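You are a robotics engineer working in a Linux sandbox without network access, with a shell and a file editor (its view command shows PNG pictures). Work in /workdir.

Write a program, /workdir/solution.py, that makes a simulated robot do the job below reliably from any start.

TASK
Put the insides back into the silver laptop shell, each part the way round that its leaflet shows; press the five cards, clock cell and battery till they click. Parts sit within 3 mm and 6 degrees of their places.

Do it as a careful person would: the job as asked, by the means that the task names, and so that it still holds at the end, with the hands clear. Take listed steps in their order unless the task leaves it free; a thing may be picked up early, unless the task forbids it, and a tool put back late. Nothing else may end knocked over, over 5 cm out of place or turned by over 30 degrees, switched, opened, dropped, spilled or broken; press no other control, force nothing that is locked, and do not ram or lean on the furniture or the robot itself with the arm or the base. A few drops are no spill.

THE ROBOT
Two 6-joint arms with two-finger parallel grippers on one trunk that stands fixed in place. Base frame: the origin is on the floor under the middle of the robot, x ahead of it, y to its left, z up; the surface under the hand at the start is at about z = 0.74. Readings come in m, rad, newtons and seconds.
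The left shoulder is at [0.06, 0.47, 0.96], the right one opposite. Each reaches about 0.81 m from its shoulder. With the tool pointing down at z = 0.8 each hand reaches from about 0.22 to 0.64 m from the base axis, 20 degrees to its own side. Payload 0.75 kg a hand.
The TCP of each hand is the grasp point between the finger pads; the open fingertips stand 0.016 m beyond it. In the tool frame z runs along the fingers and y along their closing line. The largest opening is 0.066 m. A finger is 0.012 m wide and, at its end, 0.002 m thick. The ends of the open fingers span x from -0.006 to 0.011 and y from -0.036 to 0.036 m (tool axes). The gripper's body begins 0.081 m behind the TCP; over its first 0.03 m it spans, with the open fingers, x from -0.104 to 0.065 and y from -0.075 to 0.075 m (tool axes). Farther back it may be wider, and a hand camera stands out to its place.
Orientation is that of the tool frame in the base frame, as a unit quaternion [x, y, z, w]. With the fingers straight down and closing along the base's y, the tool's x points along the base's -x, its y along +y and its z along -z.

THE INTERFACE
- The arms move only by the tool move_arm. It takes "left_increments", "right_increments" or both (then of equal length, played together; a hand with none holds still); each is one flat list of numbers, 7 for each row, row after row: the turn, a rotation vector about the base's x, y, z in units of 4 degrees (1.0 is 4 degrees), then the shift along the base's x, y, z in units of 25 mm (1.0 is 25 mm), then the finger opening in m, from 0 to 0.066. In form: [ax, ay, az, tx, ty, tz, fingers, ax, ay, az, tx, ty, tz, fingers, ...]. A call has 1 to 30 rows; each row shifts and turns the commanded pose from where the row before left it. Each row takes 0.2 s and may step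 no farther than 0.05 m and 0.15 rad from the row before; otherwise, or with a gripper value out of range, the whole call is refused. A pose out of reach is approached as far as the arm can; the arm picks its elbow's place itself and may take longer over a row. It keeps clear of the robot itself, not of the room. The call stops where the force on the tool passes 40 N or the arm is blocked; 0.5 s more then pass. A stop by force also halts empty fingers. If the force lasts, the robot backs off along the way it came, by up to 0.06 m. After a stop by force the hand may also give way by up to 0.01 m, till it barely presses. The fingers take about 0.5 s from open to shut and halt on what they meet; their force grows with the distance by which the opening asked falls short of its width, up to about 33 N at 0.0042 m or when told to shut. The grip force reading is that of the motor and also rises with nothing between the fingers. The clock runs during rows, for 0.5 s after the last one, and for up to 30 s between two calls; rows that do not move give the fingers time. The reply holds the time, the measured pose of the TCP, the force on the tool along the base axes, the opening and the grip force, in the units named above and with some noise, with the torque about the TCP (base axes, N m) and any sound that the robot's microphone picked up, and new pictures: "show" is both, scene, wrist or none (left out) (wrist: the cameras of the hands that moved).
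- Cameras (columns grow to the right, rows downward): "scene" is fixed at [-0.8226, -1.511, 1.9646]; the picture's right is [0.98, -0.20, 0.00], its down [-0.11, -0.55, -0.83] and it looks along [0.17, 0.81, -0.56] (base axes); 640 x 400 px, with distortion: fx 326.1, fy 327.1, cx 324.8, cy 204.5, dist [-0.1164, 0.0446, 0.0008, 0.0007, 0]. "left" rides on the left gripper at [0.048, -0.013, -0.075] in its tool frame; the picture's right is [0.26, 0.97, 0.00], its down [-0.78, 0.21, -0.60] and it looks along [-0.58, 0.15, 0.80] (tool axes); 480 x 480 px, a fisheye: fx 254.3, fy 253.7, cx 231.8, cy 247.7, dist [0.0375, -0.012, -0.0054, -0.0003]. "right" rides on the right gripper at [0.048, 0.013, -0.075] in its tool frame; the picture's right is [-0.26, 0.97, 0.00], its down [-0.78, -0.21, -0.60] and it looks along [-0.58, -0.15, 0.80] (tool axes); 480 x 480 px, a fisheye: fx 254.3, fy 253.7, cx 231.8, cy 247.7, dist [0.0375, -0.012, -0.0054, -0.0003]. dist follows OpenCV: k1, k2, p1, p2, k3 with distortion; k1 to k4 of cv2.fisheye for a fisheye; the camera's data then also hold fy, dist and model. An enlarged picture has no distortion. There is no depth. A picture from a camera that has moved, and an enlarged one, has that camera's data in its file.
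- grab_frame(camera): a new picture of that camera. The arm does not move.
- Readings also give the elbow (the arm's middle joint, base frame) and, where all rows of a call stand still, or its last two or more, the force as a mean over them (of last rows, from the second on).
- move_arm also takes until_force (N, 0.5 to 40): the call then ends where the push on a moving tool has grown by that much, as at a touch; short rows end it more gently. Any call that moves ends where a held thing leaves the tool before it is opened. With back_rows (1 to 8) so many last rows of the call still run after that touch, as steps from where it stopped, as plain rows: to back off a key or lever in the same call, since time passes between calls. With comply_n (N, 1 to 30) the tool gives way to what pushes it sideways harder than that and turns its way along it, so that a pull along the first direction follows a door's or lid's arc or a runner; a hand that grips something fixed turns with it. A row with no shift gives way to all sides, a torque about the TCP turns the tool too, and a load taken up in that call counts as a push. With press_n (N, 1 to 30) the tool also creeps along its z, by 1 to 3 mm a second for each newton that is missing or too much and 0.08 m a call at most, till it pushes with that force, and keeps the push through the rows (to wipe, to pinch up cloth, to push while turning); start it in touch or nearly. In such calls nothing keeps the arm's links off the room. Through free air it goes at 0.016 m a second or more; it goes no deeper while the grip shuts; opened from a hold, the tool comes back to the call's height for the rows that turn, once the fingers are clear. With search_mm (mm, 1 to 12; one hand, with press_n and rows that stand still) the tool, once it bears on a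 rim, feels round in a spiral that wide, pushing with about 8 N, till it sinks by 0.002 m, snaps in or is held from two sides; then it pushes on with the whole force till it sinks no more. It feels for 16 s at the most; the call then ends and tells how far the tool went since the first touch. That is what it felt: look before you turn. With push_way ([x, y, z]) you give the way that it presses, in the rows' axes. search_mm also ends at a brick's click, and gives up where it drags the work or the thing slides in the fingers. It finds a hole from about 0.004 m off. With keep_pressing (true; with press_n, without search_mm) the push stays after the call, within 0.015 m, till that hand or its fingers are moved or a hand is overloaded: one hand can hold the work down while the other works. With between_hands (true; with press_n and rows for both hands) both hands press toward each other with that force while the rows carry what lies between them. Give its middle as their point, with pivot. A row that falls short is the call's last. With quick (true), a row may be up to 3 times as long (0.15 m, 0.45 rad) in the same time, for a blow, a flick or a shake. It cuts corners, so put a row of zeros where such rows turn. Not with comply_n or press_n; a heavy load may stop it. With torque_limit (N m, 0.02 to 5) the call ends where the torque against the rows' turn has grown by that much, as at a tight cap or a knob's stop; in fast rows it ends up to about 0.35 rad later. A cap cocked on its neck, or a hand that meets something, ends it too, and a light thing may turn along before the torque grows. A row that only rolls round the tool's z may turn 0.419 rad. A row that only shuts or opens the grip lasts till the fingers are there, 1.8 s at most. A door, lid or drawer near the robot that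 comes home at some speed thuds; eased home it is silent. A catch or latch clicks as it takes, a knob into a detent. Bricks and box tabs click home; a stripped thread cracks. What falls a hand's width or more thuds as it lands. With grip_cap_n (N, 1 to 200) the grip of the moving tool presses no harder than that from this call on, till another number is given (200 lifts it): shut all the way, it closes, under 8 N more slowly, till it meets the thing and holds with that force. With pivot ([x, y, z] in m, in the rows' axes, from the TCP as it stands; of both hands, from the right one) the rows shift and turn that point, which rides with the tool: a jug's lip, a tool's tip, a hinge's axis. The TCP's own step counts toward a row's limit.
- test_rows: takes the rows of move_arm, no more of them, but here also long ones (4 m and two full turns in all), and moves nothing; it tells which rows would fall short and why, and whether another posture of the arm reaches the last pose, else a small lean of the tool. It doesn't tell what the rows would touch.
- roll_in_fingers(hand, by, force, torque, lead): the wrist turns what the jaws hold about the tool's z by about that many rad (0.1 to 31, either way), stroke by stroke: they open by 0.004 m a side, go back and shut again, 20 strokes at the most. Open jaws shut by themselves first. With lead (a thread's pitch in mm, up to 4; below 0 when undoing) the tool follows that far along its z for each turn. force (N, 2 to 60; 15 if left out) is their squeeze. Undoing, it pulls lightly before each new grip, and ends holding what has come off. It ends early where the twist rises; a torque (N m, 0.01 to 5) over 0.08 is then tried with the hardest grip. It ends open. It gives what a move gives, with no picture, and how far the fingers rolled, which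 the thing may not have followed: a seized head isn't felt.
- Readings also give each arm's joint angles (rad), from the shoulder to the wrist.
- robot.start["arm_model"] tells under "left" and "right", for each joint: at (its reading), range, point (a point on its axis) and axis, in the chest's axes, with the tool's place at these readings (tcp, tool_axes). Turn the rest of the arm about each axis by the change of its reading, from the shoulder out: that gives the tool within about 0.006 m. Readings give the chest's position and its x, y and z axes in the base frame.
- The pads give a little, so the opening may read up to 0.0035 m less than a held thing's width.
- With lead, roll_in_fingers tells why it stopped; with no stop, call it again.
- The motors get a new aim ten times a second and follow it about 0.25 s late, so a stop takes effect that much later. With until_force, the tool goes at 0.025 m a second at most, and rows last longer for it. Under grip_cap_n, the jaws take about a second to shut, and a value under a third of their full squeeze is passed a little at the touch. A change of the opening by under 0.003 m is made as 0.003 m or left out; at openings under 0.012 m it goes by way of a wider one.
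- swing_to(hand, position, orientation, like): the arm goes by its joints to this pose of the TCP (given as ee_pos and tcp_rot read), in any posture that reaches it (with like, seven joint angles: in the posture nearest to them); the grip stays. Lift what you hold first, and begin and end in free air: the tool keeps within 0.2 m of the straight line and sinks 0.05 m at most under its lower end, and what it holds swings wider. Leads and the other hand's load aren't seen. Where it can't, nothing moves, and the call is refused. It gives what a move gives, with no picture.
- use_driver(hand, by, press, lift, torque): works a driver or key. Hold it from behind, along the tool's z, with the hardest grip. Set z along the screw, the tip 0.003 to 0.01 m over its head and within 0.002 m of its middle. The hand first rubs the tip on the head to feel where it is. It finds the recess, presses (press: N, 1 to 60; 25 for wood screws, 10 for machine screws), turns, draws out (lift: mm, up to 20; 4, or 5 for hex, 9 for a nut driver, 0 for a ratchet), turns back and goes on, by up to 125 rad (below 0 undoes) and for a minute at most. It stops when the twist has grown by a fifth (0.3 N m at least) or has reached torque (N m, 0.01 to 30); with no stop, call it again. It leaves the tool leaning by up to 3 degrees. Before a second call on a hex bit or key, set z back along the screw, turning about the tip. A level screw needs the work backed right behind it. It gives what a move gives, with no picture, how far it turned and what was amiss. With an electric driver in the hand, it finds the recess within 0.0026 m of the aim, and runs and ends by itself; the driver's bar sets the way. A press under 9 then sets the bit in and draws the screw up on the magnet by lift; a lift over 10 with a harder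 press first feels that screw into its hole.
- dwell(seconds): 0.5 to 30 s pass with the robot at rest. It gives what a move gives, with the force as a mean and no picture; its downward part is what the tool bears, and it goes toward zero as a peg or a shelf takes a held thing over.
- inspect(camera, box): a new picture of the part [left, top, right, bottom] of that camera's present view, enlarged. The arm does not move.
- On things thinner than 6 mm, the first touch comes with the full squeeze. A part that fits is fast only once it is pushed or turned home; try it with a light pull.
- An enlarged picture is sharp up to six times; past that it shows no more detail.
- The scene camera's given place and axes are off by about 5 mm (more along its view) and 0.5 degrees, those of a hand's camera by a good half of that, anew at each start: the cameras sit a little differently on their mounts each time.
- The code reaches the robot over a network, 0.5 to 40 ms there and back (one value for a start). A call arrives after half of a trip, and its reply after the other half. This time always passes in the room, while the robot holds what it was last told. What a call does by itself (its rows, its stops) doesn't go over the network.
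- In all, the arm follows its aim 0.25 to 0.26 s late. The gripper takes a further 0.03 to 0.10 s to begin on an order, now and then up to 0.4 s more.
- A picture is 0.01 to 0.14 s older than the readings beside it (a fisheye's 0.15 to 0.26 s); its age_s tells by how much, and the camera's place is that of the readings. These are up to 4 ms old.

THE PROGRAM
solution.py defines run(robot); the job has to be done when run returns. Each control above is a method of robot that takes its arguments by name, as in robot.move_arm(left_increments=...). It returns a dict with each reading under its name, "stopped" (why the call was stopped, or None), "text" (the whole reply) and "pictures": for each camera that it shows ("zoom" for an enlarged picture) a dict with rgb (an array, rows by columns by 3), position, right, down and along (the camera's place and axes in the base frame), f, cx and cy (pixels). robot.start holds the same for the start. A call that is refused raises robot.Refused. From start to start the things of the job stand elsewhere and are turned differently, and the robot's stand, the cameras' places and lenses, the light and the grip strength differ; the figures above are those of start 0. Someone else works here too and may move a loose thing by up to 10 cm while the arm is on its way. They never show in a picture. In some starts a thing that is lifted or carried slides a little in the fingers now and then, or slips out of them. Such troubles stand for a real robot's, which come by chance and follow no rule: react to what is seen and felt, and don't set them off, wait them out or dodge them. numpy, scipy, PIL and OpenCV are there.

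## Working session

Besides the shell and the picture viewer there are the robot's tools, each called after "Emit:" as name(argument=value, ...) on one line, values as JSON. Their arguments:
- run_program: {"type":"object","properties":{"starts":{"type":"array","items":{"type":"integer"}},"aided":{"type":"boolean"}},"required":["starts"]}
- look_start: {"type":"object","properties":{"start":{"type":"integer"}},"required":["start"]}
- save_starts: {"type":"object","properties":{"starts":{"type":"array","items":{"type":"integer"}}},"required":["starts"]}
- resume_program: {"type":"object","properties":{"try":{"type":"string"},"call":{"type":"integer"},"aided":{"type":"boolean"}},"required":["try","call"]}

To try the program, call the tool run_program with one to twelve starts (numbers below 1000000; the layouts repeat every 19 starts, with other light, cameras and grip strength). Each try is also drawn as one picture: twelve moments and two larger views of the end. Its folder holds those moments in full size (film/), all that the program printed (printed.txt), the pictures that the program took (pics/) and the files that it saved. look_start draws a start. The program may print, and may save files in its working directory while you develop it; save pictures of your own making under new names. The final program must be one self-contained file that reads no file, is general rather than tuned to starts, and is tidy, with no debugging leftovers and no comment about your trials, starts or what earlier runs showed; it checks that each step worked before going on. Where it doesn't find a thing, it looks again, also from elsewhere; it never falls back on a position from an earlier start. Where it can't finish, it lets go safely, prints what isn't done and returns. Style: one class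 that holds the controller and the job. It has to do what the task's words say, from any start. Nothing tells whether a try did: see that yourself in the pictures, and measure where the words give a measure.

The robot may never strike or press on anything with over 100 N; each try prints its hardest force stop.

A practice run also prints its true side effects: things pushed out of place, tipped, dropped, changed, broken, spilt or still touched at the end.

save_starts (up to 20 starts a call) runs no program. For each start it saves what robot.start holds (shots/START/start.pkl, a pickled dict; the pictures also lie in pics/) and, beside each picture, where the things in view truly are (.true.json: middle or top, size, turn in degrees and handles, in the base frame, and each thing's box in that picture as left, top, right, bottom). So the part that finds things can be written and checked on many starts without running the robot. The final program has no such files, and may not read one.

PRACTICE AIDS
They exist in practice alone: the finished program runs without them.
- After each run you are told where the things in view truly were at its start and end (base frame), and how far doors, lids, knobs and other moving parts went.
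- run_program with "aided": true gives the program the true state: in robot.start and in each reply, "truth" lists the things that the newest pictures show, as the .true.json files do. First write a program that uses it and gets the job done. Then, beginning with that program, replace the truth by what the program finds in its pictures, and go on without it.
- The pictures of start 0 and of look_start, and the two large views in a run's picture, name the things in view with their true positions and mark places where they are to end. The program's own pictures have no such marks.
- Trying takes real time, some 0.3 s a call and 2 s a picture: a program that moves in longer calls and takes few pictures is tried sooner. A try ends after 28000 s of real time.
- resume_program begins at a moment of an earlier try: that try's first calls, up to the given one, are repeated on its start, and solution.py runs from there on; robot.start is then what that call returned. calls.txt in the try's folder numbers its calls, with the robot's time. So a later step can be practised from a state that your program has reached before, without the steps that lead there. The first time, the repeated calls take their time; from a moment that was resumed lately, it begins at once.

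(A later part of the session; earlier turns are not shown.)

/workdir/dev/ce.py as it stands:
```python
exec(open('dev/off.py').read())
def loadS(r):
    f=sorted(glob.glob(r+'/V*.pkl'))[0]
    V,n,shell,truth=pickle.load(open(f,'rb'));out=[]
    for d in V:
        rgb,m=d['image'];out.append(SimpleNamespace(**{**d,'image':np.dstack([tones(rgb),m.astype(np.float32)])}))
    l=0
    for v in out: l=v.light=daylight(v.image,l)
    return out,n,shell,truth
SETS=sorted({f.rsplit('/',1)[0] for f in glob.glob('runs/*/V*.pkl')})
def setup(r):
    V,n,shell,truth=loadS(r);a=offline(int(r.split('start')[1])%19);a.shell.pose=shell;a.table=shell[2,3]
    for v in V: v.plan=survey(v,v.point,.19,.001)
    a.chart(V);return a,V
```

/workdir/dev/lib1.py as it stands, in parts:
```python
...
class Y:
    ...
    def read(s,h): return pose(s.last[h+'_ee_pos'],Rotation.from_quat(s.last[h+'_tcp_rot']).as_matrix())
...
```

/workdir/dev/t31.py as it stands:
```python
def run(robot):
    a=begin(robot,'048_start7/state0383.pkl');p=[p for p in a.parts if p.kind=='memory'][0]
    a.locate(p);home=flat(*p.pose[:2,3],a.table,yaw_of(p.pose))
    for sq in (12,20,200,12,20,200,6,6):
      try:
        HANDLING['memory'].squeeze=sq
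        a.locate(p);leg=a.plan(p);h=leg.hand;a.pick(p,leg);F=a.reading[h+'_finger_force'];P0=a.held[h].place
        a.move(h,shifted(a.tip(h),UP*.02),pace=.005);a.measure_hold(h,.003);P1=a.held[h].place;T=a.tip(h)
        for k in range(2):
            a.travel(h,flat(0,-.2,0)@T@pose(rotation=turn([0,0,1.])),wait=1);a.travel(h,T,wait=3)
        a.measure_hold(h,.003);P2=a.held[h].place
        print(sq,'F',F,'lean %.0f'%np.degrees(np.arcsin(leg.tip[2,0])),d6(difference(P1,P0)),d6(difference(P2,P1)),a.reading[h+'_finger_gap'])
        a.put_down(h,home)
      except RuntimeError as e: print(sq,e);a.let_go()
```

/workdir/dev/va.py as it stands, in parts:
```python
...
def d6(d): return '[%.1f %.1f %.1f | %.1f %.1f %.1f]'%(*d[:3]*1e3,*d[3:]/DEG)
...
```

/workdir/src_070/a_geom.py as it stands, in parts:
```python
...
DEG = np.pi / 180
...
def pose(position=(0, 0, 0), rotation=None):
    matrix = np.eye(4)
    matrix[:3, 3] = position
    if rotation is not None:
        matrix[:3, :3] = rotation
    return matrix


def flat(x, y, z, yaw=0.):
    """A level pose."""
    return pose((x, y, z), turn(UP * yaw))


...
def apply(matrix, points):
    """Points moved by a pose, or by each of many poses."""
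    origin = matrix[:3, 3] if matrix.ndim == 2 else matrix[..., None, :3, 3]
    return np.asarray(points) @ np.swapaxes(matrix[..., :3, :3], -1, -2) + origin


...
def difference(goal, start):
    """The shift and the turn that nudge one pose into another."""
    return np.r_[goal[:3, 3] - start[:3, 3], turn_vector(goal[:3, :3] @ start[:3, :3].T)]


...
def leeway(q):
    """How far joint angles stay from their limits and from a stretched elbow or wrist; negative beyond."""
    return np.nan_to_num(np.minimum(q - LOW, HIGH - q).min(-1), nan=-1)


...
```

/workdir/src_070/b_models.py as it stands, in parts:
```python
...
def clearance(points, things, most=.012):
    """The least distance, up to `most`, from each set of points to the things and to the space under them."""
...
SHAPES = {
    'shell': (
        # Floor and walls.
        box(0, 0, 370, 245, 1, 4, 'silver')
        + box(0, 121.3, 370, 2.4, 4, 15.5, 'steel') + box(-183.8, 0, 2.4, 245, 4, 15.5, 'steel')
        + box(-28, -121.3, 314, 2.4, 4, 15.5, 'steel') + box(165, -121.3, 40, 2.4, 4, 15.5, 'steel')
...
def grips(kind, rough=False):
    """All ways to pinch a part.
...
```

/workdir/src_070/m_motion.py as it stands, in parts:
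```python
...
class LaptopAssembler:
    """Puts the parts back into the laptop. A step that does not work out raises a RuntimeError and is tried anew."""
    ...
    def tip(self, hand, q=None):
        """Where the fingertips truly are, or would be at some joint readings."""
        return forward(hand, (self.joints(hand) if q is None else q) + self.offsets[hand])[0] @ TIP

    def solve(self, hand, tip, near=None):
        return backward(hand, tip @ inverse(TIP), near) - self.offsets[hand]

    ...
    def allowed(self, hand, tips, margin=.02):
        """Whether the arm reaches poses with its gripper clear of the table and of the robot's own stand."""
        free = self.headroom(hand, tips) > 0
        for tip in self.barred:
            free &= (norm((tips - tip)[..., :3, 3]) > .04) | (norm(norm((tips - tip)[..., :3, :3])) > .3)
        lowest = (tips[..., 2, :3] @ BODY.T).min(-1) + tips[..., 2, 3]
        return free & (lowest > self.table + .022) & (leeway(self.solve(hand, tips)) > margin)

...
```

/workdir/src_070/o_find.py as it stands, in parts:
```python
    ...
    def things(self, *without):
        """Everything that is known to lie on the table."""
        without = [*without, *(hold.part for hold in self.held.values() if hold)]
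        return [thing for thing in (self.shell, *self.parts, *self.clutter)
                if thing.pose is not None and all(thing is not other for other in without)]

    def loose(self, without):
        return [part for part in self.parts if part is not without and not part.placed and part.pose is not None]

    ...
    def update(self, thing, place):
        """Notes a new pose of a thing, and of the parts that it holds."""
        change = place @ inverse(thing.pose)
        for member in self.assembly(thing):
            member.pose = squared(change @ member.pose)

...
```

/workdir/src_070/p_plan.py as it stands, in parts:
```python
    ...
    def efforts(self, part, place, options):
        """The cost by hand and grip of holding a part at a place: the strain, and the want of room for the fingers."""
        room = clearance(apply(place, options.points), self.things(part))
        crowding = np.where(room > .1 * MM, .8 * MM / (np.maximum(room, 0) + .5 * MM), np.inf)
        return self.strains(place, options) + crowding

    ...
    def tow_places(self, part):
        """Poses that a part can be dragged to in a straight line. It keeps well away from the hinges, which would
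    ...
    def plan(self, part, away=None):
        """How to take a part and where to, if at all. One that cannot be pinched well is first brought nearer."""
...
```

```bash
cd /workdir && sed -n 540,612p runs/069_start210/log.txt | cut -c1-200; sed -n 330,400p src/b_models.py; cat dev/va.py
```

```text
933      fit speaker q1.00 n290 [-0.2 -0.1 -0.3 | 0.0 -1.2 -0.0] z28.0
939    lower h -0.7 miss [ 0.3 -0.2  0.7 -0.3] bear 5.6/5.3
942 STATE speaker t=1758 cpu=112
944   at [295.4 -355.3 -0.0 | -0.0 0.0 178.0]
944    route speaker c1.6 right w24 tip[-0.   0.7  6.9] lean36 
944  > pick speaker
946      fit speaker q0.99 n462 [0.1 -0.3 -0.8 | 0.6 0.0 -0.2] z-0.8
950    lower h 0.4 miss [-1.  -0.3 -0.4  3.8] bear 2.5/5.2
951    pinch gap 23.0 F 23.3
953      fit speaker q1.00 n291 [0.1 -0.4 0.5 | -0.4 -0.7 -0.2] z18.5
953    route speaker c0.9 right w24 tip[-0.   0.6  7.6] lean36 
953  > insert right
956      fit speaker q0.89 n231 [0.1 -0.0 0.1 | -0.2 0.0 -0.1] z32.0
957      fit ? q0.76 n196 [0.6 -0.2 0.2 | 0.1 0.0 -0.1] z0.5
977    lower h -0.8 miss [-0.6 -0.3  0.8  1.3] bear 6.6/4.9
982      fit ? q0.74 n417 [0.4 -0.3 -0.3 | 0.1 0.0 0.0] z-0.1
982      fit speaker q0.97 n164 [-0.3 1.3 0.1 | 1.0 -0.5 -0.0] z-739.9
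982      fit speaker q0.98 n162 [-0.0 0.7 0.5 | 0.8 -0.0 0.1] z-740.1
985      fit ? q0.74 n423 [-0.3 0.4 -0.6 | 0.1 -0.0 0.0] z-0.3
985      fit speaker q0.90 n361 [-0.4 0.7 -0.2 | 0.4 0.3 -0.1] z-740.2
985      fit speaker q0.91 n367 [-0.2 -0.6 -0.3 | -0.3 0.8 -0.2] z-740.2
985    inspect speaker True [-0.4 0.7 -0.2 | 0.6 0.4 -0.2][-0.4 0.7 0.0 | 0.0 -0.0 -0.2]
985 STATE battery t=1824 cpu=114
988   at [652.4 67.4 -0.9 | -1.0 -0.1 -93.8]
988    route battery cinf left w59 tip[-89.1   0.5  12.4] lean-36 
988  > make_room battery
988 STATE hinge t=1832 cpu=116
990      fit hinge q0.89 n403 [-0.2 0.5 -0.5 | 0.7 0.2 0.6] z-0.3
990      fit hinge q0.39 n190 [-0.7 -2.4 6.6 | 0.8 -2.1 0.4] z6.9
990      fit hinge q0.28 n122 [-0.8 -1.7 -2.1 | -0.0 0.2 0.4] z-1.9
990      fit hinge q0.36 n170 [2.0 -1.9 -0.7 | -0.0 -0.1 0.6] z-0.4
990      fit hinge q0.19 n108 [-1.6 -0.3 -1.4 | -0.0 0.1 0.6] z-1.2
990      fit hinge q0.34 n168 [-1.3 1.6 0.6 | 1.4 -0.5 0.4] z0.9
990      fit hinge q0.39 n221 [0.2 -0.5 -0.5 | 0.3 -1.7 0.6] z-0.2
990      fit hinge q0.35 n202 [-3.3 -0.5 -0.6 | 0.1 0.7 0.6] z-0.3
990      fit hinge q0.37 n181 [-2.6 -0.6 -0.2 | 0.4 0.6 0.6] z0.0
990      fit hinge q0.19 n89 [0.1 -0.5 -0.8 | 0.1 0.7 0.5] z-0.5
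990      fit hinge q0.36 n206 [0.2 3.0 -0.5 | 0.3 0.6 0.6] z-0.3
990      fit hinge q0.36 n188 [-1.5 2.5 8.2 | -0.3 -1.2 0.6] z8.4
990      fit hinge q0.29 n145 [-1.7 1.6 -3.3 | 0.3 0.4 0.5] z-3.0
990      fit hinge q0.37 n166 [1.0 1.9 0.0 | 0.4 1.0 0.5] z0.2
990      fit hinge q0.34 n162 [-2.4 -1.6 0.8 | -0.0 0.8 0.5] z1.0
990      fit hinge q0.26 n132 [-2.8 0.5 -2.6 | -1.1 1.7 0.8] z-2.4
990   at [639.6 231.3 -0.3 | 0.4 0.4 54.6]
990    route hinge c4.2 left w6 tip[12.  -0.4 26.5] lean18 RELAY [470.9 389.1 0.3 | 0.0 0.0 -2.0] 
990  > pick hinge
993      fit hinge q0.71 n436 [0.1 0.6 0.4 | -0.0 0.1 -0.2] z0.1
993      fit hinge q0.31 n213 [-0.8 0.6 0.1 | 0.3 0.9 -0.0] z-0.2
993      fit hinge q0.36 n235 [0.2 0.6 0.1 | 0.2 0.6 -0.0] z-0.1
993      fit hinge q0.71 n434 [0.1 -2.2 0.4 | -0.0 0.2 -0.2] z0.1
993      fit hinge q0.30 n191 [0.1 -0.2 0.7 | -0.6 0.1 -0.3] z0.4
997    lower h -1.5 miss [ 0.9 -0.5  1.5 -0.2] bear 2.9/5.7
998    hop miss [ 1.2 -0.6  2.   4.2]
998    lower h -2.0 miss [ 1.2 -0.6  2.   4.2] bear 1.0/5.7
999    pinch gap 5.2 F 15.9
1001      fit ? q0.98 n237 [0.2 0.4 0.4 | 0.2 0.3 -0.2] z19.4
1001    route hinge c3.6 left w6 tip[11.7  2.4 24.4] lean18 RELAY [471.9 419.0 0.3 | 0.0 0.0 -2.0] 
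1001  > put_down left
1003      fit ? q0.93 n220 [-0.4 0.5 -0.3 | 0.2 -0.0 0.0] z25.5
1013    lower h -0.0 miss [-0.6  0.6  0.  -0.6] bear 5.4/5.1
1016 STATE battery t=1887 cpu=120
1018   at [652.2 67.1 -0.7 | -0.9 0.1 -93.7]
1018    route battery c17.7 left w59 tip[-89.1   0.5  12.4] lean36 RELAY [652.2 217.1 -0.7 | -0.9 -0.1 -63.7] TOW
1018  > pick battery
1020      fit battery q0.87 n404 [1.6 -0.4 0.3 | 0.4 0.2 0.4] z-0.4
1023    lower h 0.0 miss [ 0.1  0.2 -0.   1.4] bear 3.2/5.3
1024    pinch gap 47.7 F 29.6
1028 STATE battery t=1916 cpu=122
1030    examine battery False q0.26 [640.5 194.0 6.1 | -0.2 0.7 121.3] []
1032  > spots battery
1034   at [671.7 211.6 0.4 | 0.0 -0.1 -52.5]
1034    route battery c1.7 left w44 tip[ 0.6 -0.  12. ] lean30 
1034  > pick battery


@cache
def finger_skin():
    """Points on the surface of one finger, close together at its end."""
    points = []
    for depth in (0, 2, 5, 9, 14, 20, 28, 38, 50, 62, 80):
        across = np.linspace(-5 - .37 * depth, 5 + .19 * depth + 4 * (depth > 40), 7)
        inner, outer = .2 + .1 * depth, 2 + .45 * depth
        points += [(x, y, -depth) for x in across for y in (inner, outer)]
        points += [(x, (inner + outer) / 2, -depth) for x in across[[0, -1]]]
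    return MM * np.array(points)


def gripper(gap):
    """Points on the surface of the whole gripper."""
    return np.vstack([(finger_skin() + (0, gap / 2, 0)) * (1, side, 1) for side in SIDES] + [BODY])


def grip_set(kind, tips, widths, costs, rough=False):
    """Grips in a part's own frame: fingertip poses, widths, costs and the points of the just opened gripper."""
    points = [apply(tip, gripper(width + 3 * MM)) + UP * HANDLING[kind].drop for tip, width in zip(tips, widths)]
    return SimpleNamespace(tips=np.array(tips), widths=np.array(widths), costs=np.array(costs),
                           points=np.array(points), rough=np.full(len(tips), rough))


@cache
def grips(kind, rough=False):
    """All ways to pinch a part.
    Rough ones may be askew to its sides, too flat for the camera or, to tow it, far off its middle."""
    pinches, skews, leans = PINCHES[kind], (0,), range(-36, 37, 6)
    if rough:
        pinches, skews, leans = pinches + TOWING.get(kind, []), (-30, -15, 0, 15, 30), range(-36, 55, 6)
    pad = MM * np.array([(x, 0, -depth) for x in np.linspace(-5, 5, 21) for depth in np.arange(0, 3, .5)])
    found = []
    for (x, y, direction, width, height, cost), skew, side, lean in product(pinches, skews, SIDES, leans):
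        top = max(solid.high for solid in SHAPES[kind]
                  if cv2.pointPolygonTest(np.float32(solid.outline), (x * MM, y * MM), True) > -.004)
        axes = tool_axes((direction + skew + 90 * side) * DEG, lean * DEG)
        points = pad @ axes.T
        z = height * MM - points[:, 2].min()
        contact = points[points[:, 2] + z < top].mean(0)
        width = width / np.cos(skew * DEG) + 14 * abs(np.tan(skew * DEG))
        hidden = kind == 'hinge' and axes[0, 0] > .5 and lean < -20
        cost += (lean / 50) ** 2 + abs(skew) / (3 if kind in TOWING else 10) + 6 * hidden
        found.append((pose((x * MM - contact[0], y * MM - contact[1], z), axes), width * MM, cost))
    rooms = clearance(grip_set(kind, *zip(*found)).points, [SimpleNamespace(solids=SHAPES[kind], pose=np.eye(4))])
    found = [(tip, width, cost) for (tip, width, cost), room in zip(found, rooms) if room > .3 * MM and width < .062]
    return grip_set(kind, *zip(*found), rough)


# ---------------------------------------------------------------------------------------------------------------------
# The caddy and the drive are plates, wider than the fingers open. Each is pushed till its foot, its +x end, meets the
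# shell. It is tipped up there, taken by its faces, set on its foot at a slant some way short of its place, lowered,
# and nudged home.

PLATES = {'caddy': MM * np.array([70, 100, 9.4]), 'drive': MM * np.array([128.7, 127, 13.2])}
SHORT = {'caddy': .0065, 'drive': .026}
SLANT = 45 * DEG
AROUND_PLATE, UNDER_PLATE = .04, .05  # Finger openings.


def tipped(kind, angle):
    """A plate tipped up about the lower edge of its foot."""
    foot = flat(PLATES[kind][0] / 2, 0, 0)
    return foot @ pose(rotation=turn([0, angle, 0])) @ inverse(foot)


def upright(kind):
    """The frame of a plate's upright shape in its own."""
    return pose(PLATES[kind] * (.5, 0, .5), turn([0, -np.pi / 2, 0]))
# viewat(a,run,n): the view that the program took at (or just before) call n
exec(open('dev/mo.py').read().replace("__name__=='__main__'","False"))
TAPES={}
def tape(run):
    if run not in TAPES:
        f=open(run+'/tape.pkl','rb');T=[pickle.load(f)]
        while True:
            try: T.append(pickle.load(f))
            except Exception: break
        TAPES[run]=T
    return TAPES[run]
def viewat(a,run,n,point=None,size=.1):
    T=tape(run)
    while T[n][0]!='inspect': n-=1
    m=n
    while T[m][0]!='move_arm' or isinstance(T[m][2],str): m-=1
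    hand=T[n][1]['camera'];a.reading=T[m][2];a.robot=SimpleNamespace(inspect=lambda **k:T[n][2])
    a.truth=T[n][2].get('truth')
    return a.snapshot(hand,a.tip(hand)[:3,3]-UP*.1 if point is None else point,size)
def rgb(v): return np.clip(np.exp(v.image[...,:3])-14,0,255).astype(np.uint8)
def drawn(v,solids,place,col=(255,0,255),im=None):
    im=rgb(v).copy() if im is None else im
    for s in solids:
        for z in {s.low,s.high}: cv2.polylines(im,[np.int32(project(v,apply(place,level(s,z)))*8)],True,col,1,cv2.LINE_AA,3)
    return im
def d6(d): return '[%.1f %.1f %.1f | %.1f %.1f %.1f]'%(*d[:3]*1e3,*d[3:]/DEG)
def show(ims,cols=4):
    ims=[cv2.resize(i,(400,400)) for i in ims]
    while len(ims)>cols and len(ims)%cols: ims.append(0*ims[0])
    cv2.imwrite('/tmp/a.png',np.vstack([np.hstack(ims[i:i+cols]) for i in range(0,len(ims),cols)])[...,::-1])
```

```bash
cd /workdir && ls runs/070_start229/pics | sed -n '1,6p;700,760p' | tr '\n' ' '; cat runs/070_start229/pics/$(ls runs/070_start229/pics | grep json | sed -n 400p); cat dev/pics.py; sed -n 60,165p src/a_geom.py
```

```text
000_left.json 000_left.png 000_right.json 000_right.png 000_scene.json 000_scene.png 1915_zoom.png 1917_zoom.json 1917_zoom.png 1919_zoom.json 1919_zoom.png 1921_zoom.json 1921_zoom.png 1923_zoom.json 1923_zoom.png 1926_zoom.json 1926_zoom.png 1929_zoom.json 1929_zoom.png 1931_zoom.json 1931_zoom.png 1933_zoom.json 1933_zoom.png 1935_zoom.json 1935_zoom.png 1937_zoom.json 1937_zoom.png 1939_zoom.json 1939_zoom.png 1941_zoom.json 1941_zoom.png 1943_zoom.json 1943_zoom.png 1945_zoom.json 1945_zoom.png 1947_zoom.json 1947_zoom.png 1949_zoom.json 1949_zoom.png 194_zoom.json 194_zoom.png 1951_zoom.json 1951_zoom.png 1953_zoom.json 1953_zoom.png 1955_zoom.json 1955_zoom.png 1957_zoom.json 1957_zoom.png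 1959_zoom.json 1959_zoom.png 1961_zoom.json 1961_zoom.png 1965_zoom.json 1965_zoom.png 1967_zoom.json 1967_zoom.png 196_zoom.json 196_zoom.png 1971_zoom.json 1971_zoom.png 1973_zoom.json 1973_zoom.png 1975_zoom.json 1975_zoom.png 1977_zoom.json 1977_zoom.png {"position": [0.5614, -0.3655, 0.8927], "right": [0.9425, 0.3323, -0.0367], "down": [0.3053, -0.8109, 0.4992], "along": [0.1362, -0.4816, -0.8658], "f": 636.6, "cx": 185.2, "cy": 632.2, "age_s": 0.177}# pics.py 066_start137:711,723 066_start139:852 ... -> /tmp/a.png
import glob,cv2,numpy as np,sys
ims=[];S=320
for arg in sys.argv[1:]:
    r,ns=arg.split(':');r=glob.glob('/workdir/runs/'+r.replace('_','_start'))[0]
    L=open(r+'/calls.txt').read().split('\n')
    k=[int(l.split()[0]) for l in L if l.endswith('inspect')]
    F=sorted(glob.glob(r+'/pics/*zoom*.png'),key=lambda f:int(f.split('/')[-1].split('_')[0]))
    for n in ns.split(','):
        i=np.argmin(np.abs(np.array(k)-int(n)));im=cv2.resize(cv2.imread(F[i]),(S,S));cv2.putText(im,arg.split(':')[0][4:]+':'+str(k[i]),(5,15),0,.5,(255,0,255));ims.append(im)
while len(ims)>5 and len(ims)%5: ims.append(0*ims[0])
cv2.imwrite('/tmp/a.png',np.vstack([np.hstack(ims[i:i+5]) for i in range(0,len(ims),5)]))
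    return np.asarray(points) @ np.swapaxes(matrix[..., :3, :3], -1, -2) + origin


def shifted(matrix, shift):
    return pose(matrix[:3, 3] + shift, matrix[:3, :3])


def nudged(matrix, step):
    """The pose moved by a shift and a turn about its own origin, both in the outer axes."""
    return pose(matrix[:3, 3] + step[:3], turn(step[3:]) @ matrix[:3, :3])


def difference(goal, start):
    """The shift and the turn that nudge one pose into another."""
    return np.r_[goal[:3, 3] - start[:3, 3], turn_vector(goal[:3, :3] @ start[:3, :3].T)]


def squared(matrix):
    """A pose rid of the rounding errors of many products."""
    return pose(matrix[:3, 3], turn(turn_vector(matrix)))


def yaw_of(matrix):
    return np.arctan2(matrix[1, 0] - matrix[0, 1], matrix[0, 0] + matrix[1, 1])


def wrap(angle):
    return (angle + np.pi) % (2 * np.pi) - np.pi


def norm(vector):
    return np.linalg.norm(vector, axis=-1)


def unit(vector):
    return vector / np.maximum(norm(vector), 1e-12)[..., None]


def tool_axes(heading, lean=0.):
    """The tool's rotation with the fingers down, leaning toward `heading` and closing across it."""
    return turn(UP * heading) @ turn([0, -lean, 0]) @ np.diag([-1., 1., -1.])


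# ---------------------------------------------------------------------------------------------------------------------
# The arms. Joint angles are those of the right arm; the left arm's are mirrored on reading.

HANDS = ('left', 'right')
SHOULDER = {'left': np.array([.06, .47, .96]), 'right': np.array([.06, -.47, .96])}
MIRROR = {'left': np.array([-1, 1, 1, -1, 1, -1]), 'right': np.ones(6)}
UPPER_ARM, CRANK, FOREARM, HAND = np.hypot(.3, .06), np.arctan2(.06, .3), .3, .1995
FLANGE = np.array([[0., 0, 1], [0, 1, 0], [-1, 0, 0]])
LOW = np.array([-1.9, -1.815, CRANK + .23, -2.5, .18, -3.054])
HIGH = np.array([1.9, 1.222, 3.107, 2.5, 2.199, 3.054])
STIFFNESS = np.array([43., 265, 227, 78, 37, 10.4])


def forward(hand, q):
    """The tool's pose and its Jacobian at the joint angles q."""
    waist = turn([0, 0, q[0]])
    elbow = SHOULDER[hand] + UPPER_ARM * waist @ [np.sin(q[1] + CRANK), 0, np.cos(q[1] + CRANK)]
    forearm = waist @ turn([0, q[1] + q[2] - np.pi / 2, 0])
    wrist = elbow + FOREARM * forearm[:, 0]
    palm = forearm @ turn([q[3], 0, 0]) @ turn([0, q[4], 0])
    tcp = wrist + HAND * palm[:, 0]
    axes = np.array([UP, waist[:, 1], waist[:, 1], forearm[:, 0], palm[:, 1], palm[:, 0]])
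    points = np.array([SHOULDER[hand], SHOULDER[hand], elbow, wrist, wrist, wrist])
    jacobian = np.vstack([np.cross(axes, tcp - points).T, axes.T])
    return pose(tcp, palm @ turn([q[5], 0, 0]) @ FLANGE), jacobian


def backward(hand, tool, near=None):
    """The joint angles of one or many tool poses, with the wrist bent down (or as at `near`); NaN beyond reach."""
    x, y, z = np.moveaxis(tool[..., :3, 3] - HAND * tool[..., :3, 2] - SHOULDER[hand], -1, 0)
    cosine = (x * x + y * y + z * z - UPPER_ARM ** 2 - FOREARM ** 2) / (2 * UPPER_ARM * FOREARM)
    bend = np.arccos(np.where(np.abs(cosine) <= 1, cosine, np.nan))
    waist = np.arctan2(y, x)
    upper = np.arctan2(np.hypot(x, y), z) - np.arctan2(FOREARM * np.sin(bend), UPPER_ARM + FOREARM * np.cos(bend))
    lower = upper + bend
    along = np.stack([np.sin(lower) * np.cos(waist), np.sin(lower) * np.sin(waist), np.cos(lower)], -1)
    across = np.stack([-np.sin(waist), np.cos(waist), 0 * waist], -1)
    wrist = np.stack([along, across, np.cross(along, across)], -2) @ tool[..., :3, :3] @ FLANGE.T
    q = np.stack([waist, upper - CRANK, bend + CRANK,
                  np.arctan2(wrist[..., 1, 0], -wrist[..., 2, 0]),
                  np.arccos(np.clip(wrist[..., 0, 0], -1, 1)),
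                  np.arctan2(wrist[..., 0, 1], wrist[..., 0, 2])], -1)
    if near is not None and abs(wrap(q[3] - near[3])) > np.pi / 2 and q[4] + near[4] < .8:
        q[3:] = wrap(q[3] + np.pi), -q[4], wrap(q[5] + np.pi)
    return q


def leeway(q):
    """How far joint angles stay from their limits and from a stretched elbow or wrist; negative beyond."""
    return np.nan_to_num(np.minimum(q - LOW, HIGH - q).min(-1), nan=-1)


def slack(hand, q):
    """Where the soft joints' aims lie from their angles: the sag, and half the width of the friction band."""
    tool, jacobian = forward(hand, q)
    lever = np.cross(tool[:3, 2], jacobian[3:].T)[:, 2]
    forearm = np.sin(q[1] + q[2])
    shoulder = 15 * np.sin(q[1] + CRANK) + 12 * forearm + 5 * lever[1]
    sag = -np.array([0, shoulder, 10 * forearm + 3 * lever[2], 0, 4 * lever[4], 0])
    band = np.array([3.8, 1.5 + .44 * abs(shoulder), 5, 1.5, 1, 4])
    return sag * 1e-3, band * 1e-3
```

```bash
cd /workdir && cat dev/mo.py | head -30; cat > /tmp/b1.py <<'E'
import os;os.chdir('/workdir')
exec(open('dev/va.py').read())
import time
def load(run,n):
    d,n=pickle.load(open(f'runs/{run}/state{n:04d}.pkl','rb'))
    st=pickle.load(open('/workdir/shots/0/start.pkl','rb'))
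    a=LaptopAssembler(SimpleNamespace(Refused=KeyError,start=st));vars(a).update(d)
    for p in a.parts: p.solids=SHAPES[p.kind]
    return a
if __name__=='__main__':
    a=load('069_start210',1016)
    b=[p for p in a.parts if p.kind=='battery'][0]
    print([(p.kind,(p.pose[:2,3]*1e3).round()) for p in a.loose(None)],[(c.kind,c.solids[0].outline.min(0),c.solids[0].outline.max(0)) for c in a.clutter],a.shell.pose[:3,3])
    for x,y,yaw in (.652,.067,-93.7),(.68,.056,-90),(.67,.056,-90),(.66,.056,-90),(.68,.08,-90):
        b.pose=flat(x,y,a.table,yaw*DEG)
        o=grips('battery',True);t=a.efforts(b,b.pose,o)+o.costs
        t0=time.time();leg=a.plan(b)
        print(x,y,yaw,'finite',np.isfinite(t).sum(1),leg and (leg.cost,leg.hand,leg.tip[:3,3],leg.relay is not None and d6(difference(leg.relay,np.eye(4)))),len(a.tow_places(b)),time.time()-t0)
E
timeout 300 python3 /tmp/b1.py
```

```text
# mosaic of sweeps with the charted clutter: python3 dev/mo.py runs/X/V0080.pkl ...
exec(open('dev/ce.py').read())
def loadF(f):
    V,n,shell,truth=pickle.load(open(f,'rb'));out=[]
    for d in V:
        rgb,m=d['image'];out.append(SimpleNamespace(**{**d,'image':np.dstack([tones(rgb),m.astype(np.float32)])}))
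    l=0
    for v in out: l=v.light=daylight(v.image,l)
    return out,n,shell,truth
def mos(V,step=.0015,x1=1.0):
    X,Y=np.meshgrid(np.arange(x1,.12,-step),np.arange(.8,-.72,-step),indexing='ij');P=np.dstack([X,Y,0*X+.748]);best=np.full(X.shape,-9.);out=np.zeros(X.shape+(3,),np.uint8)
    for v in V:
        im=sample(v.image,project(v,P));r=unit(P-v.camera[:3,3]);s=np.where(im[...,3]>.99,-r[...,2],-10);m=s>best;best[m]=s[m];out[m]=np.clip(np.exp(im[m][:,:3])-14,0,255)
    return out
if __name__=='__main__':
    ims=[]
    for f in sys.argv[1:]:
        V,n,shell,truth=loadF(f);a=offline(0);a.shell.pose=shell;a.table=shell[2,3];a.chart(V);im=mos(V)
        px=lambda p:np.int32(np.c_[(.8-p[:,1])/.0015,(1.0-p[:,0])/.0015])
        for t in a.clutter:
            for s in t.solids[:1]+t.solids[-1:]: cv2.polylines(im,[px(s.outline)],True,(255,0,0),1)
        cv2.polylines(im,[px(a.mat[:,0])],True,(0,255,0),1);cv2.putText(im,f,(5,15),0,.5,(255,0,255));ims.append(im)
    cols=2 if len(ims)>2 else 1
    while len(ims)%cols: ims.append(0*ims[0])
    cv2.imwrite('/tmp/a.png',np.vstack([np.hstack(ims[i:i+cols]) for i in range(0,len(ims),cols)])[...,::-1])
def restore(run,n):
    st=[s for s in sorted(glob.glob(run+'/state*.pkl')) if int(s[-8:-4])<=n][-1]
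    a=offline(0);d,_=pickle.load(open(st,'rb'));vars(a).update(d)
    a.shell.solids=SHAPES['shell']
    for t in a.clutter+a.bare+[p.lying for p in a.parts if p.lying]:
[('battery', array([652.,  67.])), ('hinge', array([473., 418.])), ('hinge', array([782., 432.]))] [('pad', array([0.51, 0.36]), array([0.59, 0.52])), ('pad', array([ 0.44, -0.4 ]), array([ 0.6 , -0.15])), ('leaflet', array([ 0.72, -0.2 ]), array([0.92, 0.24]))] [0.46 0.09 0.74]
0.652 0.067 -93.7 finite [10  0] (np.float64(16.897978012925932), 'left', array([-0.09,  0.  ,  0.01]), '[632.0 217.0 740.3 | 0.0 0.0 -78.7]') 104 1.8071305751800537
0.68 0.056 -90 finite [1 0] (np.float64(29.050286856612303), 'left', array([-0.09,  0.  ,  0.01]), '[640.0 296.0 740.3 | 0.0 0.0 -90.0]') 146 1.8437244892120361
0.67 0.056 -90 finite [3 0] (np.float64(25.161002065098828), 'left', array([-0.09,  0.  ,  0.01]), '[670.0 296.0 740.3 | 0.0 0.0 -75.0]') 124 1.7782869338989258
0.66 0.056 -90 finite [8 0] (np.float64(17.279803532070424), 'left', array([-0.09,  0.  ,  0.01]), '[640.0 296.0 740.3 | 0.0 0.0 -90.0]') 126 1.8055052757263184
0.68 0.08 -90 finite [3 0] (np.float64(24.79666241675438), 'left', array([-0.09,  0.  ,  0.01]), '[640.0 230.0 740.3 | 0.0 0.0 -75.0]') 151 1.783947229385376
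```

```bash
cd /workdir && python3 - <<'E'
import glob,json,numpy as np
r='runs/070_start229'
L=open(r+'/calls.txt').read().split('\n')
k=[(int(l.split()[0]),l.split()[1]) for l in L if l.endswith('inspect')]
F=sorted(glob.glob(r+'/pics/*zoom*.json'),key=lambda f:int(f.split('/')[-1].split('_')[0]))
print(len(k),len(F))
for (n,t),f in zip(k,F):
    if n<900 or n>1400: continue
    d=json.load(open(f));p=np.array(d['position']);ray=np.array(d['along'])+np.array(d['right'])*(240-d['cx'])/d['f']+np.array(d['down'])*(240-d['cy'])/d['f']
    q=p+ray*(.75-p[2])/ray[2]
    print(n,t,q[:2].round(2),int(d['f']),end=' | ')
E
```

```text
530 530
901 1653.8 [ 0.31 -0.13] 277 | 903 1655.9 [ 0.5 -0.1] 280 | 905 1661.2 [ 0.66 -0.11] 277 | 907 1663.7 [ 0.66 -0.32] 277 | 909 1665.9 [ 0.47 -0.33] 279 | 911 1668.4 [ 0.29 -0.33] 283 | 913 1671.3 [ 0.28 -0.53] 276 | 915 1673.7 [ 0.47 -0.53] 277 | 917 1676.0 [ 0.66 -0.53] 282 | 919 1679.5 [0.27 0.14] 277 | 921 1684.2 [0.48 0.1 ] 277 | 923 1687.4 [0.68 0.1 ] 277 | 925 1689.7 [0.68 0.3 ] 278 | 927 1692.4 [0.49 0.31] 280 | 929 1694.9 [0.29 0.31] 280 | 931 1697.6 [0.29 0.53] 277 | 933 1700.0 [0.49 0.53] 279 | 935 1702.5 [0.68 0.53] 276 | 937 1715.3 [0.43 0.58] 297 | 944 1734.7 [0.35 0.41] 296 | 946 1738.1 [0.34 0.43] 277 | 948 1741.3 [0.37 0.49] 302 | 955 1757.7 [0.35 0.41] 294 | 962 1778.4 [0.43 0.34] 286 | 973 1809.5 [0.38 0.17] 277 | 975 1811.6 [0.37 0.24] 275 | 977 1814.3 [0.42 0.28] 324 | 984 1821.8 [0.43 0.29] 239 | 986 1825.5 [0.42 0.2 ] 248 | 987 1825.6 [0.37 0.2 ] 382 | 1001 1850.1 [0.37 0.25] 277 | 1003 1854.3 [ 0.3  -0.23] 275 | 1011 1870.8 [ 0.36 -0.2 ] 277 | 1021 1899.2 [ 0.39 -0.03] 320 | 1023 1902.2 [ 0.4  -0.15] 270 | 1025 1909.0 [ 0.34 -0.09] 247 | 1032 1916.7 [ 0.31 -0.19] 141 | 1034 1920.5 [0.55 0.01] 111 | 1035 1920.6 [0.43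 0.01] 428 | 1051 1949.7 [ 0.49 -0.08] 279 | 1053 1951.6 [ 0.49 -0.08] 273 | 1061 1969.5 [0.48 0.01] 272 | 1063 1975.3 [0.72 0.45] 819 | 1065 1979.2 [0.72 0.45] 735 | 1071 1985.8 [0.72 0.45] 592 | 1075 2003.1 [0.56 0.21] 592 | 1076 2003.2 [0.56 0.22] 444 | 1097 2030.3 [0.57 0.22] 521 | 1100 2040.5 [0.56 0.2 ] 481 | 1102 2046.2 [ 0.74 -0.3 ] 723 | 1105 2059.0 [ 0.74 -0.31] 736 | 1112 2066.9 [ 0.74 -0.31] 617 | 1115 2075.9 [ 0.29 -0.36] 618 | 1130 2095.3 [ 0.29 -0.35] 709 | 1132 2101.4 [ 0.3  -0.36] 739 | 1139 2109.3 [ 0.3  -0.36] 597 | 1142 2119.0 [ 0.56 -0.03] 596 | 1143 2119.0 [ 0.56 -0.03] 437 | 1165 2146.3 [ 0.57 -0.03] 477 | 1168 2154.2 [ 0.54 -0.05] 414 | 1171 2162.7 [0.6  0.08] 270 | 1173 2170.1 [0.64 0.24] 734 | 1176 2183.6 [0.64 0.23] 854 | 1184 2193.2 [0.63 0.23] 739 | 1186 2198.8 [0.3  0.01] 733 | 1203 2222.1 [0.61 0.06] 277 | 1205 2230.1 [0.63 0.  ] 186 | 1214 2242.7 [0.55 0.05] 268 | 1216 2246.9 [0.61 0.05] 275 | 1218 2249.8 [0.63 0.08] 277 | 1220 2252.5 [0.63 0.07] 279 | 1222 2257.2 [0.52 0.05] 270 | 1224 2261.4 [0.63 0.04] 273 | 1226 2266.0 [0.52 0.05] 270 | 1228 2270.2 [0.64 0.04] 276 | 1230 2274.6 [0.52 0.05] 269 | 1232 2278.8 [0.63 0.04] 270 | 1234 2283.3 [0.52 0.04] 271 | 1236 2287.5 [0.64 0.04] 273 | 1238 2291.9 [0.52 0.05] 270 | 1240 2295.4 [ 0.34 -0.05] 683 | 1244 2308.6 [ 0.35 -0.04] 618 | 1248 2320.4 [0.48 0.17] 268 | 1250 2323.5 [0.5  0.17] 273 | 1252 2327.4 [ 0.37 -0.08] 533 | 1256 2341.8 [ 0.38 -0.08] 468 | 1258 2345.9 [0.39 0.01] 399 | 1260 2349.7 [ 0.39 -0.01] 383 | 1264 2361.4 [0.36 0.22] 274 | 1266 2366.6 [ 0.47 -0.07] 275 | 1268 2370.2 [0.57 0.2 ] 474 | 1270 2374.4 [0.56 0.2 ] 435 | 1273 2384.7 [ 0.56 -0.02] 497 | 1276 2392.9 [ 0.54 -0.05] 427 | 1278 2397.1 [ 0.3  -0.14] 277 | 1280 2401.2 [ 0.51 -0.11] 279 | 1282 2406.5 [ 0.66 -0.11] 279 |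 1284 2409.0 [ 0.66 -0.32] 280 | 1286 2411.3 [ 0.47 -0.33] 279 | 1288 2413.8 [ 0.28 -0.33] 282 | 1290 2416.5 [ 0.28 -0.53] 277 | 1292 2419.0 [ 0.47 -0.53] 280 | 1294 2421.2 [ 0.66 -0.53] 279 | 1296 2424.7 [0.27 0.15] 276 | 1298 2429.3 [0.47 0.1 ] 280 | 1300 2432.6 [0.67 0.1 ] 279 | 1302 2434.9 [0.68 0.31] 283 | 1304 2437.6 [0.49 0.31] 276 | 1306 2440.1 [0.29 0.31] 280 | 1308 2442.8 [0.3  0.53] 277 | 1310 2445.3 [0.48 0.53] 280 | 1312 2447.8 [0.68 0.53] 276 | 1315 2460.1 [0.63 0.04] 273 | 1317 2464.6 [0.52 0.05] 272 | 1319 2468.8 [0.64 0.04] 270 | 1321 2473.4 [0.52 0.05] 271 | 1323 2477.6 [0.63 0.04] 273 | 1325 2482.2 [0.52 0.05] 270 | 1327 2486.4 [0.64 0.04] 278 | 1329 2490.9 [0.52 0.05] 267 | 1331 2495.1 [0.64 0.05] 283 | 1333 2499.6 [0.52 0.05] 275 | 1335 2503.9 [0.64 0.05] 281 | 1337 2508.4 [0.52 0.04] 269 | 1339 2511.8 [ 0.34 -0.05] 663 | 1341 2515.1 [ 0.35 -0.04] 594 | 1343 2518.9 [0.5  0.17] 263 | 1345 2521.0 [0.5  0.17] 271 | 1347 2525.0 [ 0.36 -0.08] 517 | 1351 2539.2 [ 0.38 -0.08] 475 | 1353 2543.2 [0.39 0.01] 379 | 1357 2558.3 [ 0.36 -0.02] 369 | 1359 2562.4 [0.4 0.2] 266 | 1361 2566.6 [ 0.48 -0.07] 273 | 1363 2570.2 [0.57 0.2 ] 476 | 1365 2574.4 [0.56 0.2 ] 413 | 1368 2584.7 [ 0.56 -0.02] 512 | 1371 2592.9 [ 0.54 -0.05] 411 | 1373 2596.9 [ 0.3  -0.15] 276 | 1375 2601.0 [ 0.5  -0.11] 277 | 1377 2606.3 [ 0.66 -0.11] 280 | 1379 2608.8 [ 0.66 -0.32] 280 | 1381 2611.1 [ 0.47 -0.33] 278 | 1383 2613.6 [ 0.29 -0.33] 282 | 1385 2616.3 [ 0.28 -0.53] 279 | 1387 2618.8 [ 0.47 -0.53] 280 | 1389 2621.1 [ 0.66 -0.53] 280 | 1391 2624.6 [0.27 0.14] 277 | 1393 2629.1 [0.48 0.1 ] 279 | 1395 2632.4 [0.68 0.1 ] 277 | 1397 2634.7 [0.68 0.32] 273 | 1399 2637.2 [0.49 0.31] 280 | 
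```

```bash
cd /workdir && python3 dev/pics.py 070_229:923,1171,1173,1186,1203,1205,1214,1216,1218,1220; sed -n 1200,1218p runs/070_start229/calls.txt | tr '\n' ';'
```

```text
1200 2216.3 s move_arm;1201 2217.5 s move_arm;1202 2222.0 s move_arm;1203 2222.1 s inspect;1204 2230.1 s move_arm;1205 2230.1 s inspect;1206 2231.7 s move_arm;1207 2232.8 s move_arm;1208 2233.9 s move_arm;1209 2235.3 s move_arm;1210 2237.0 s move_arm;1211 2238.4 s move_arm;1212 2239.7 s move_arm;1213 2242.7 s move_arm;1214 2242.7 s inspect;1215 2246.9 s move_arm;1216 2246.9 s inspect;1217 2249.8 s move_arm;1218 2249.8 s inspect;
```

View /tmp/a.png

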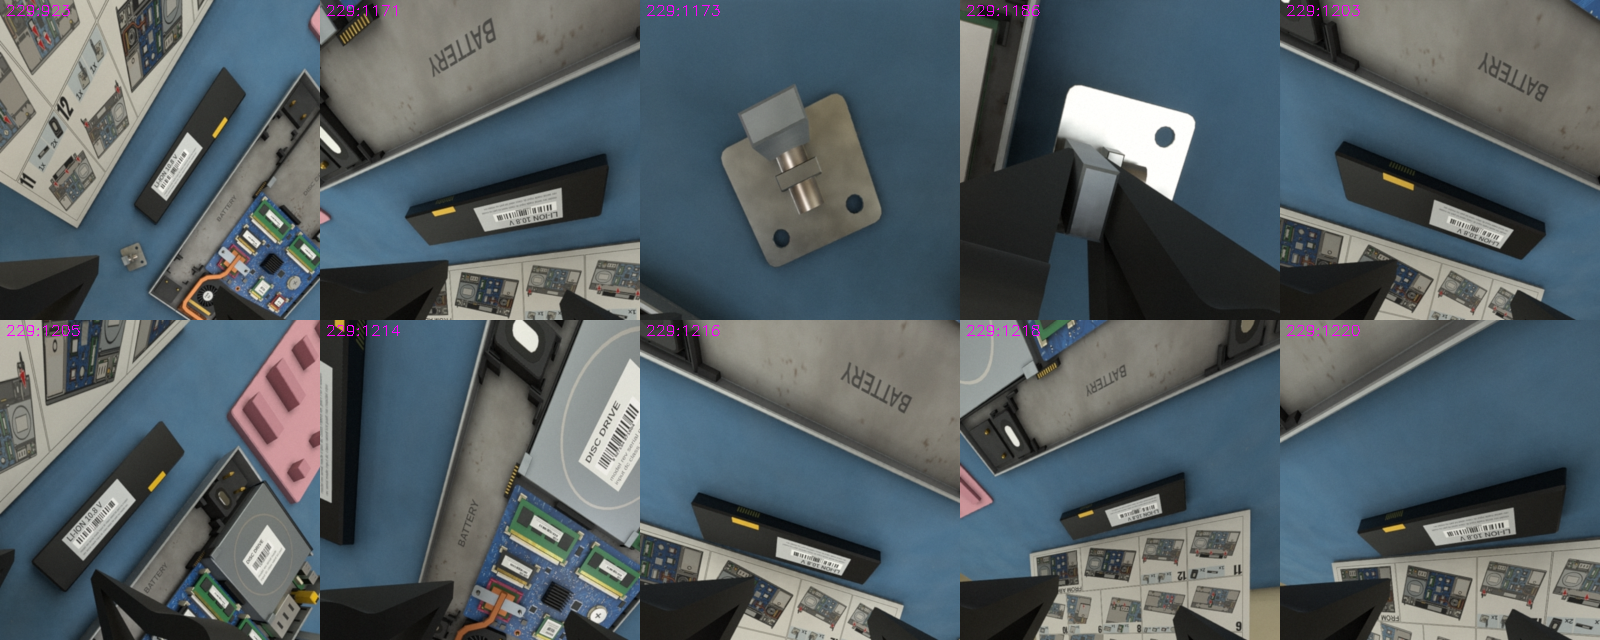

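```bash
cd /workdir && python3 - <<'E'
import glob,json,numpy as np,cv2
r='runs/070_start229'
L=open(r+'/calls.txt').read().split('\n')
k=[int(l.split()[0]) for l in L if l.endswith('inspect')]
F=sorted(glob.glob(r+'/pics/*zoom*.json'),key=lambda f:int(f.split('/')[-1].split('_')[0]))
for n,px in (923,(221,127)),(1171,(124,212)),(1203,(118,181)),(1205,(157,161)),(1216,(105,203)),(1218,(121,194)),(1220,(112,209)):
    f=F[k.index(n)];d=json.load(open(f));S=cv2.imread(f[:-4]+'png').shape[0];u,v=np.array(px)*S/320
    p=np.array(d['position']);ray=np.array(d['along'])+np.array(d['right'])*(u-d['cx'])/d['f']+np.array(d['down'])*(v-d['cy'])/d['f']
    print(n,S,(p+ray*(.758-p[2])/ray[2]).round(3),p)
E
sed -n 194,200p src/b_models.py
cat > /tmp/b2.py <<'E'
exec(open('/tmp/b1.py').read().replace("__name__=='__main__'","False"))
a=load('069_start210',1016)
b=[p for p in a.parts if p.kind=='battery'][0]
b.pose=flat(.68,.056,a.table,-90*DEG)
o=grips('battery',True)
tips=b.pose@o.tips
room=clearance(apply(b.pose,o.points),a.things(b))
sp=leeway(a.solve('left',tips));sp2=leeway(a.solve('left',flat(0,0,.03)@tips));al=a.allowed('left',tips)
for i in np.flatnonzero(sp>-.3):
    print((o.tips[i,:3,3]*1e3).round(),'w%.0f'%(o.widths[i]*1e3),'lean %.0f'%np.degrees(np.arcsin(o.tips[i,2,0])),'sp %.2f %.2f'%(sp[i],sp2[i]),al[i],'room %.1f'%(room[i]*1e3))
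print(len(o.tips),sorted(set(np.degrees(np.arcsin(o.tips[:,2,0])).round())))
E
timeout 100 python3 /tmp/b2.py
```

```text
923 480 [0.629 0.02  0.758] [0.6321 0.2233 1.0697]
1171 480 [0.631 0.023 0.758] [0.5413 0.1486 0.9232]
1203 480 [0.63  0.024 0.758] [0.5171 0.0685 0.9235]
1205 480 [0.631 0.018 0.758] [0.6648 0.1847 0.8721]
1216 480 [0.662 0.009 0.758] [0.5216 0.0661 0.9249]
1218 480 [0.659 0.001 0.758] [0.5096 0.1628 1.0441]
1220 480 [0.662 0.007 0.758] [0.5428 0.1474 0.8939]
    'battery': (
        box(0, 0, 204, 44.3, 0, 16, 'black', 4) + box(-24.2, 0, 84.3, 28.2, 18, 18, 'white')
        + box(50.8, -18, 26, 5.2, 18, 18, 'yellow')),
    'pipe': (
        box(-59, -1, 15, 60, 0, 11.5, 'copper') + box(56, 0, 28, 28, 7.5, 10.5, 'copper')
        + box(56, 0, 13.7, 66, 10.5, 11.8, 'steel') + join(disc(56, j * 27, 4.4, 11.8, 11.8, 'black') for j in SIDES)
        + join(bar(start, end, 7.7, 11.5, 14.2, 'copper') for start, end in pairwise(
[-19.   0.  13.] w59 lean -48 sp -0.14 -0.06 False room 12.0
[-19.   1.  14.] w59 lean -54 sp -0.07 0.01 False room 9.4
[-9.  1. 14.] w59 lean -54 sp -0.10 -0.02 False room 9.4
[ 1.  1. 14.] w59 lean -54 sp -0.15 -0.06 False room 9.4
[11.  1. 14.] w59 lean -54 sp -0.24 -0.12 False room 9.4
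[-88.   0.  14.] w49 lean -54 sp -0.16 -0.07 False room 9.4
[-89.   1.  12.] w59 lean -36 sp -0.05 0.00 False room 11.6
[-89.   1.  13.] w59 lean -42 sp 0.03 0.09 True room 12.0
[-88.   1.  13.] w59 lean -48 sp 0.06 0.13 True room 12.0
[-88.   1.  14.] w59 lean -54 sp 0.07 0.14 False room 8.6
[-89.   1.  12.] w59 lean 36 sp -0.02 0.03 False room 12.0
[-69.   0.  13.] w59 lean -42 sp -0.02 0.04 False room 12.0
[-69.   0.  13.] w59 lean -48 sp 0.03 0.09 True room 12.0
[-69.   1.  14.] w59 lean -54 sp 0.05 0.11 False room 9.4
[-69.   0.  12.] w59 lean 36 sp -0.11 -0.04 False room 12.0
[-44.   0.  13.] w59 lean -42 sp -0.13 -0.06 False room 12.0
[-44.   0.  13.] w59 lean -48 sp -0.03 0.03 False room 12.0
[-44.   1.  14.] w59 lean -54 sp -0.00 0.07 False room 9.4
2400 [np.float64(-54.0), np.float64(-48.0), np.float64(-42.0), np.float64(-36.0), np.float64(-30.0), np.float64(-24.0), np.float64(-18.0), np.float64(-12.0), np.float64(-6.0), np.float64(0.0), np.float64(6.0), np.float64(12.0), np.float64(18.0), np.float64(24.0), np.float64(30.0), np.float64(36.0)]
```

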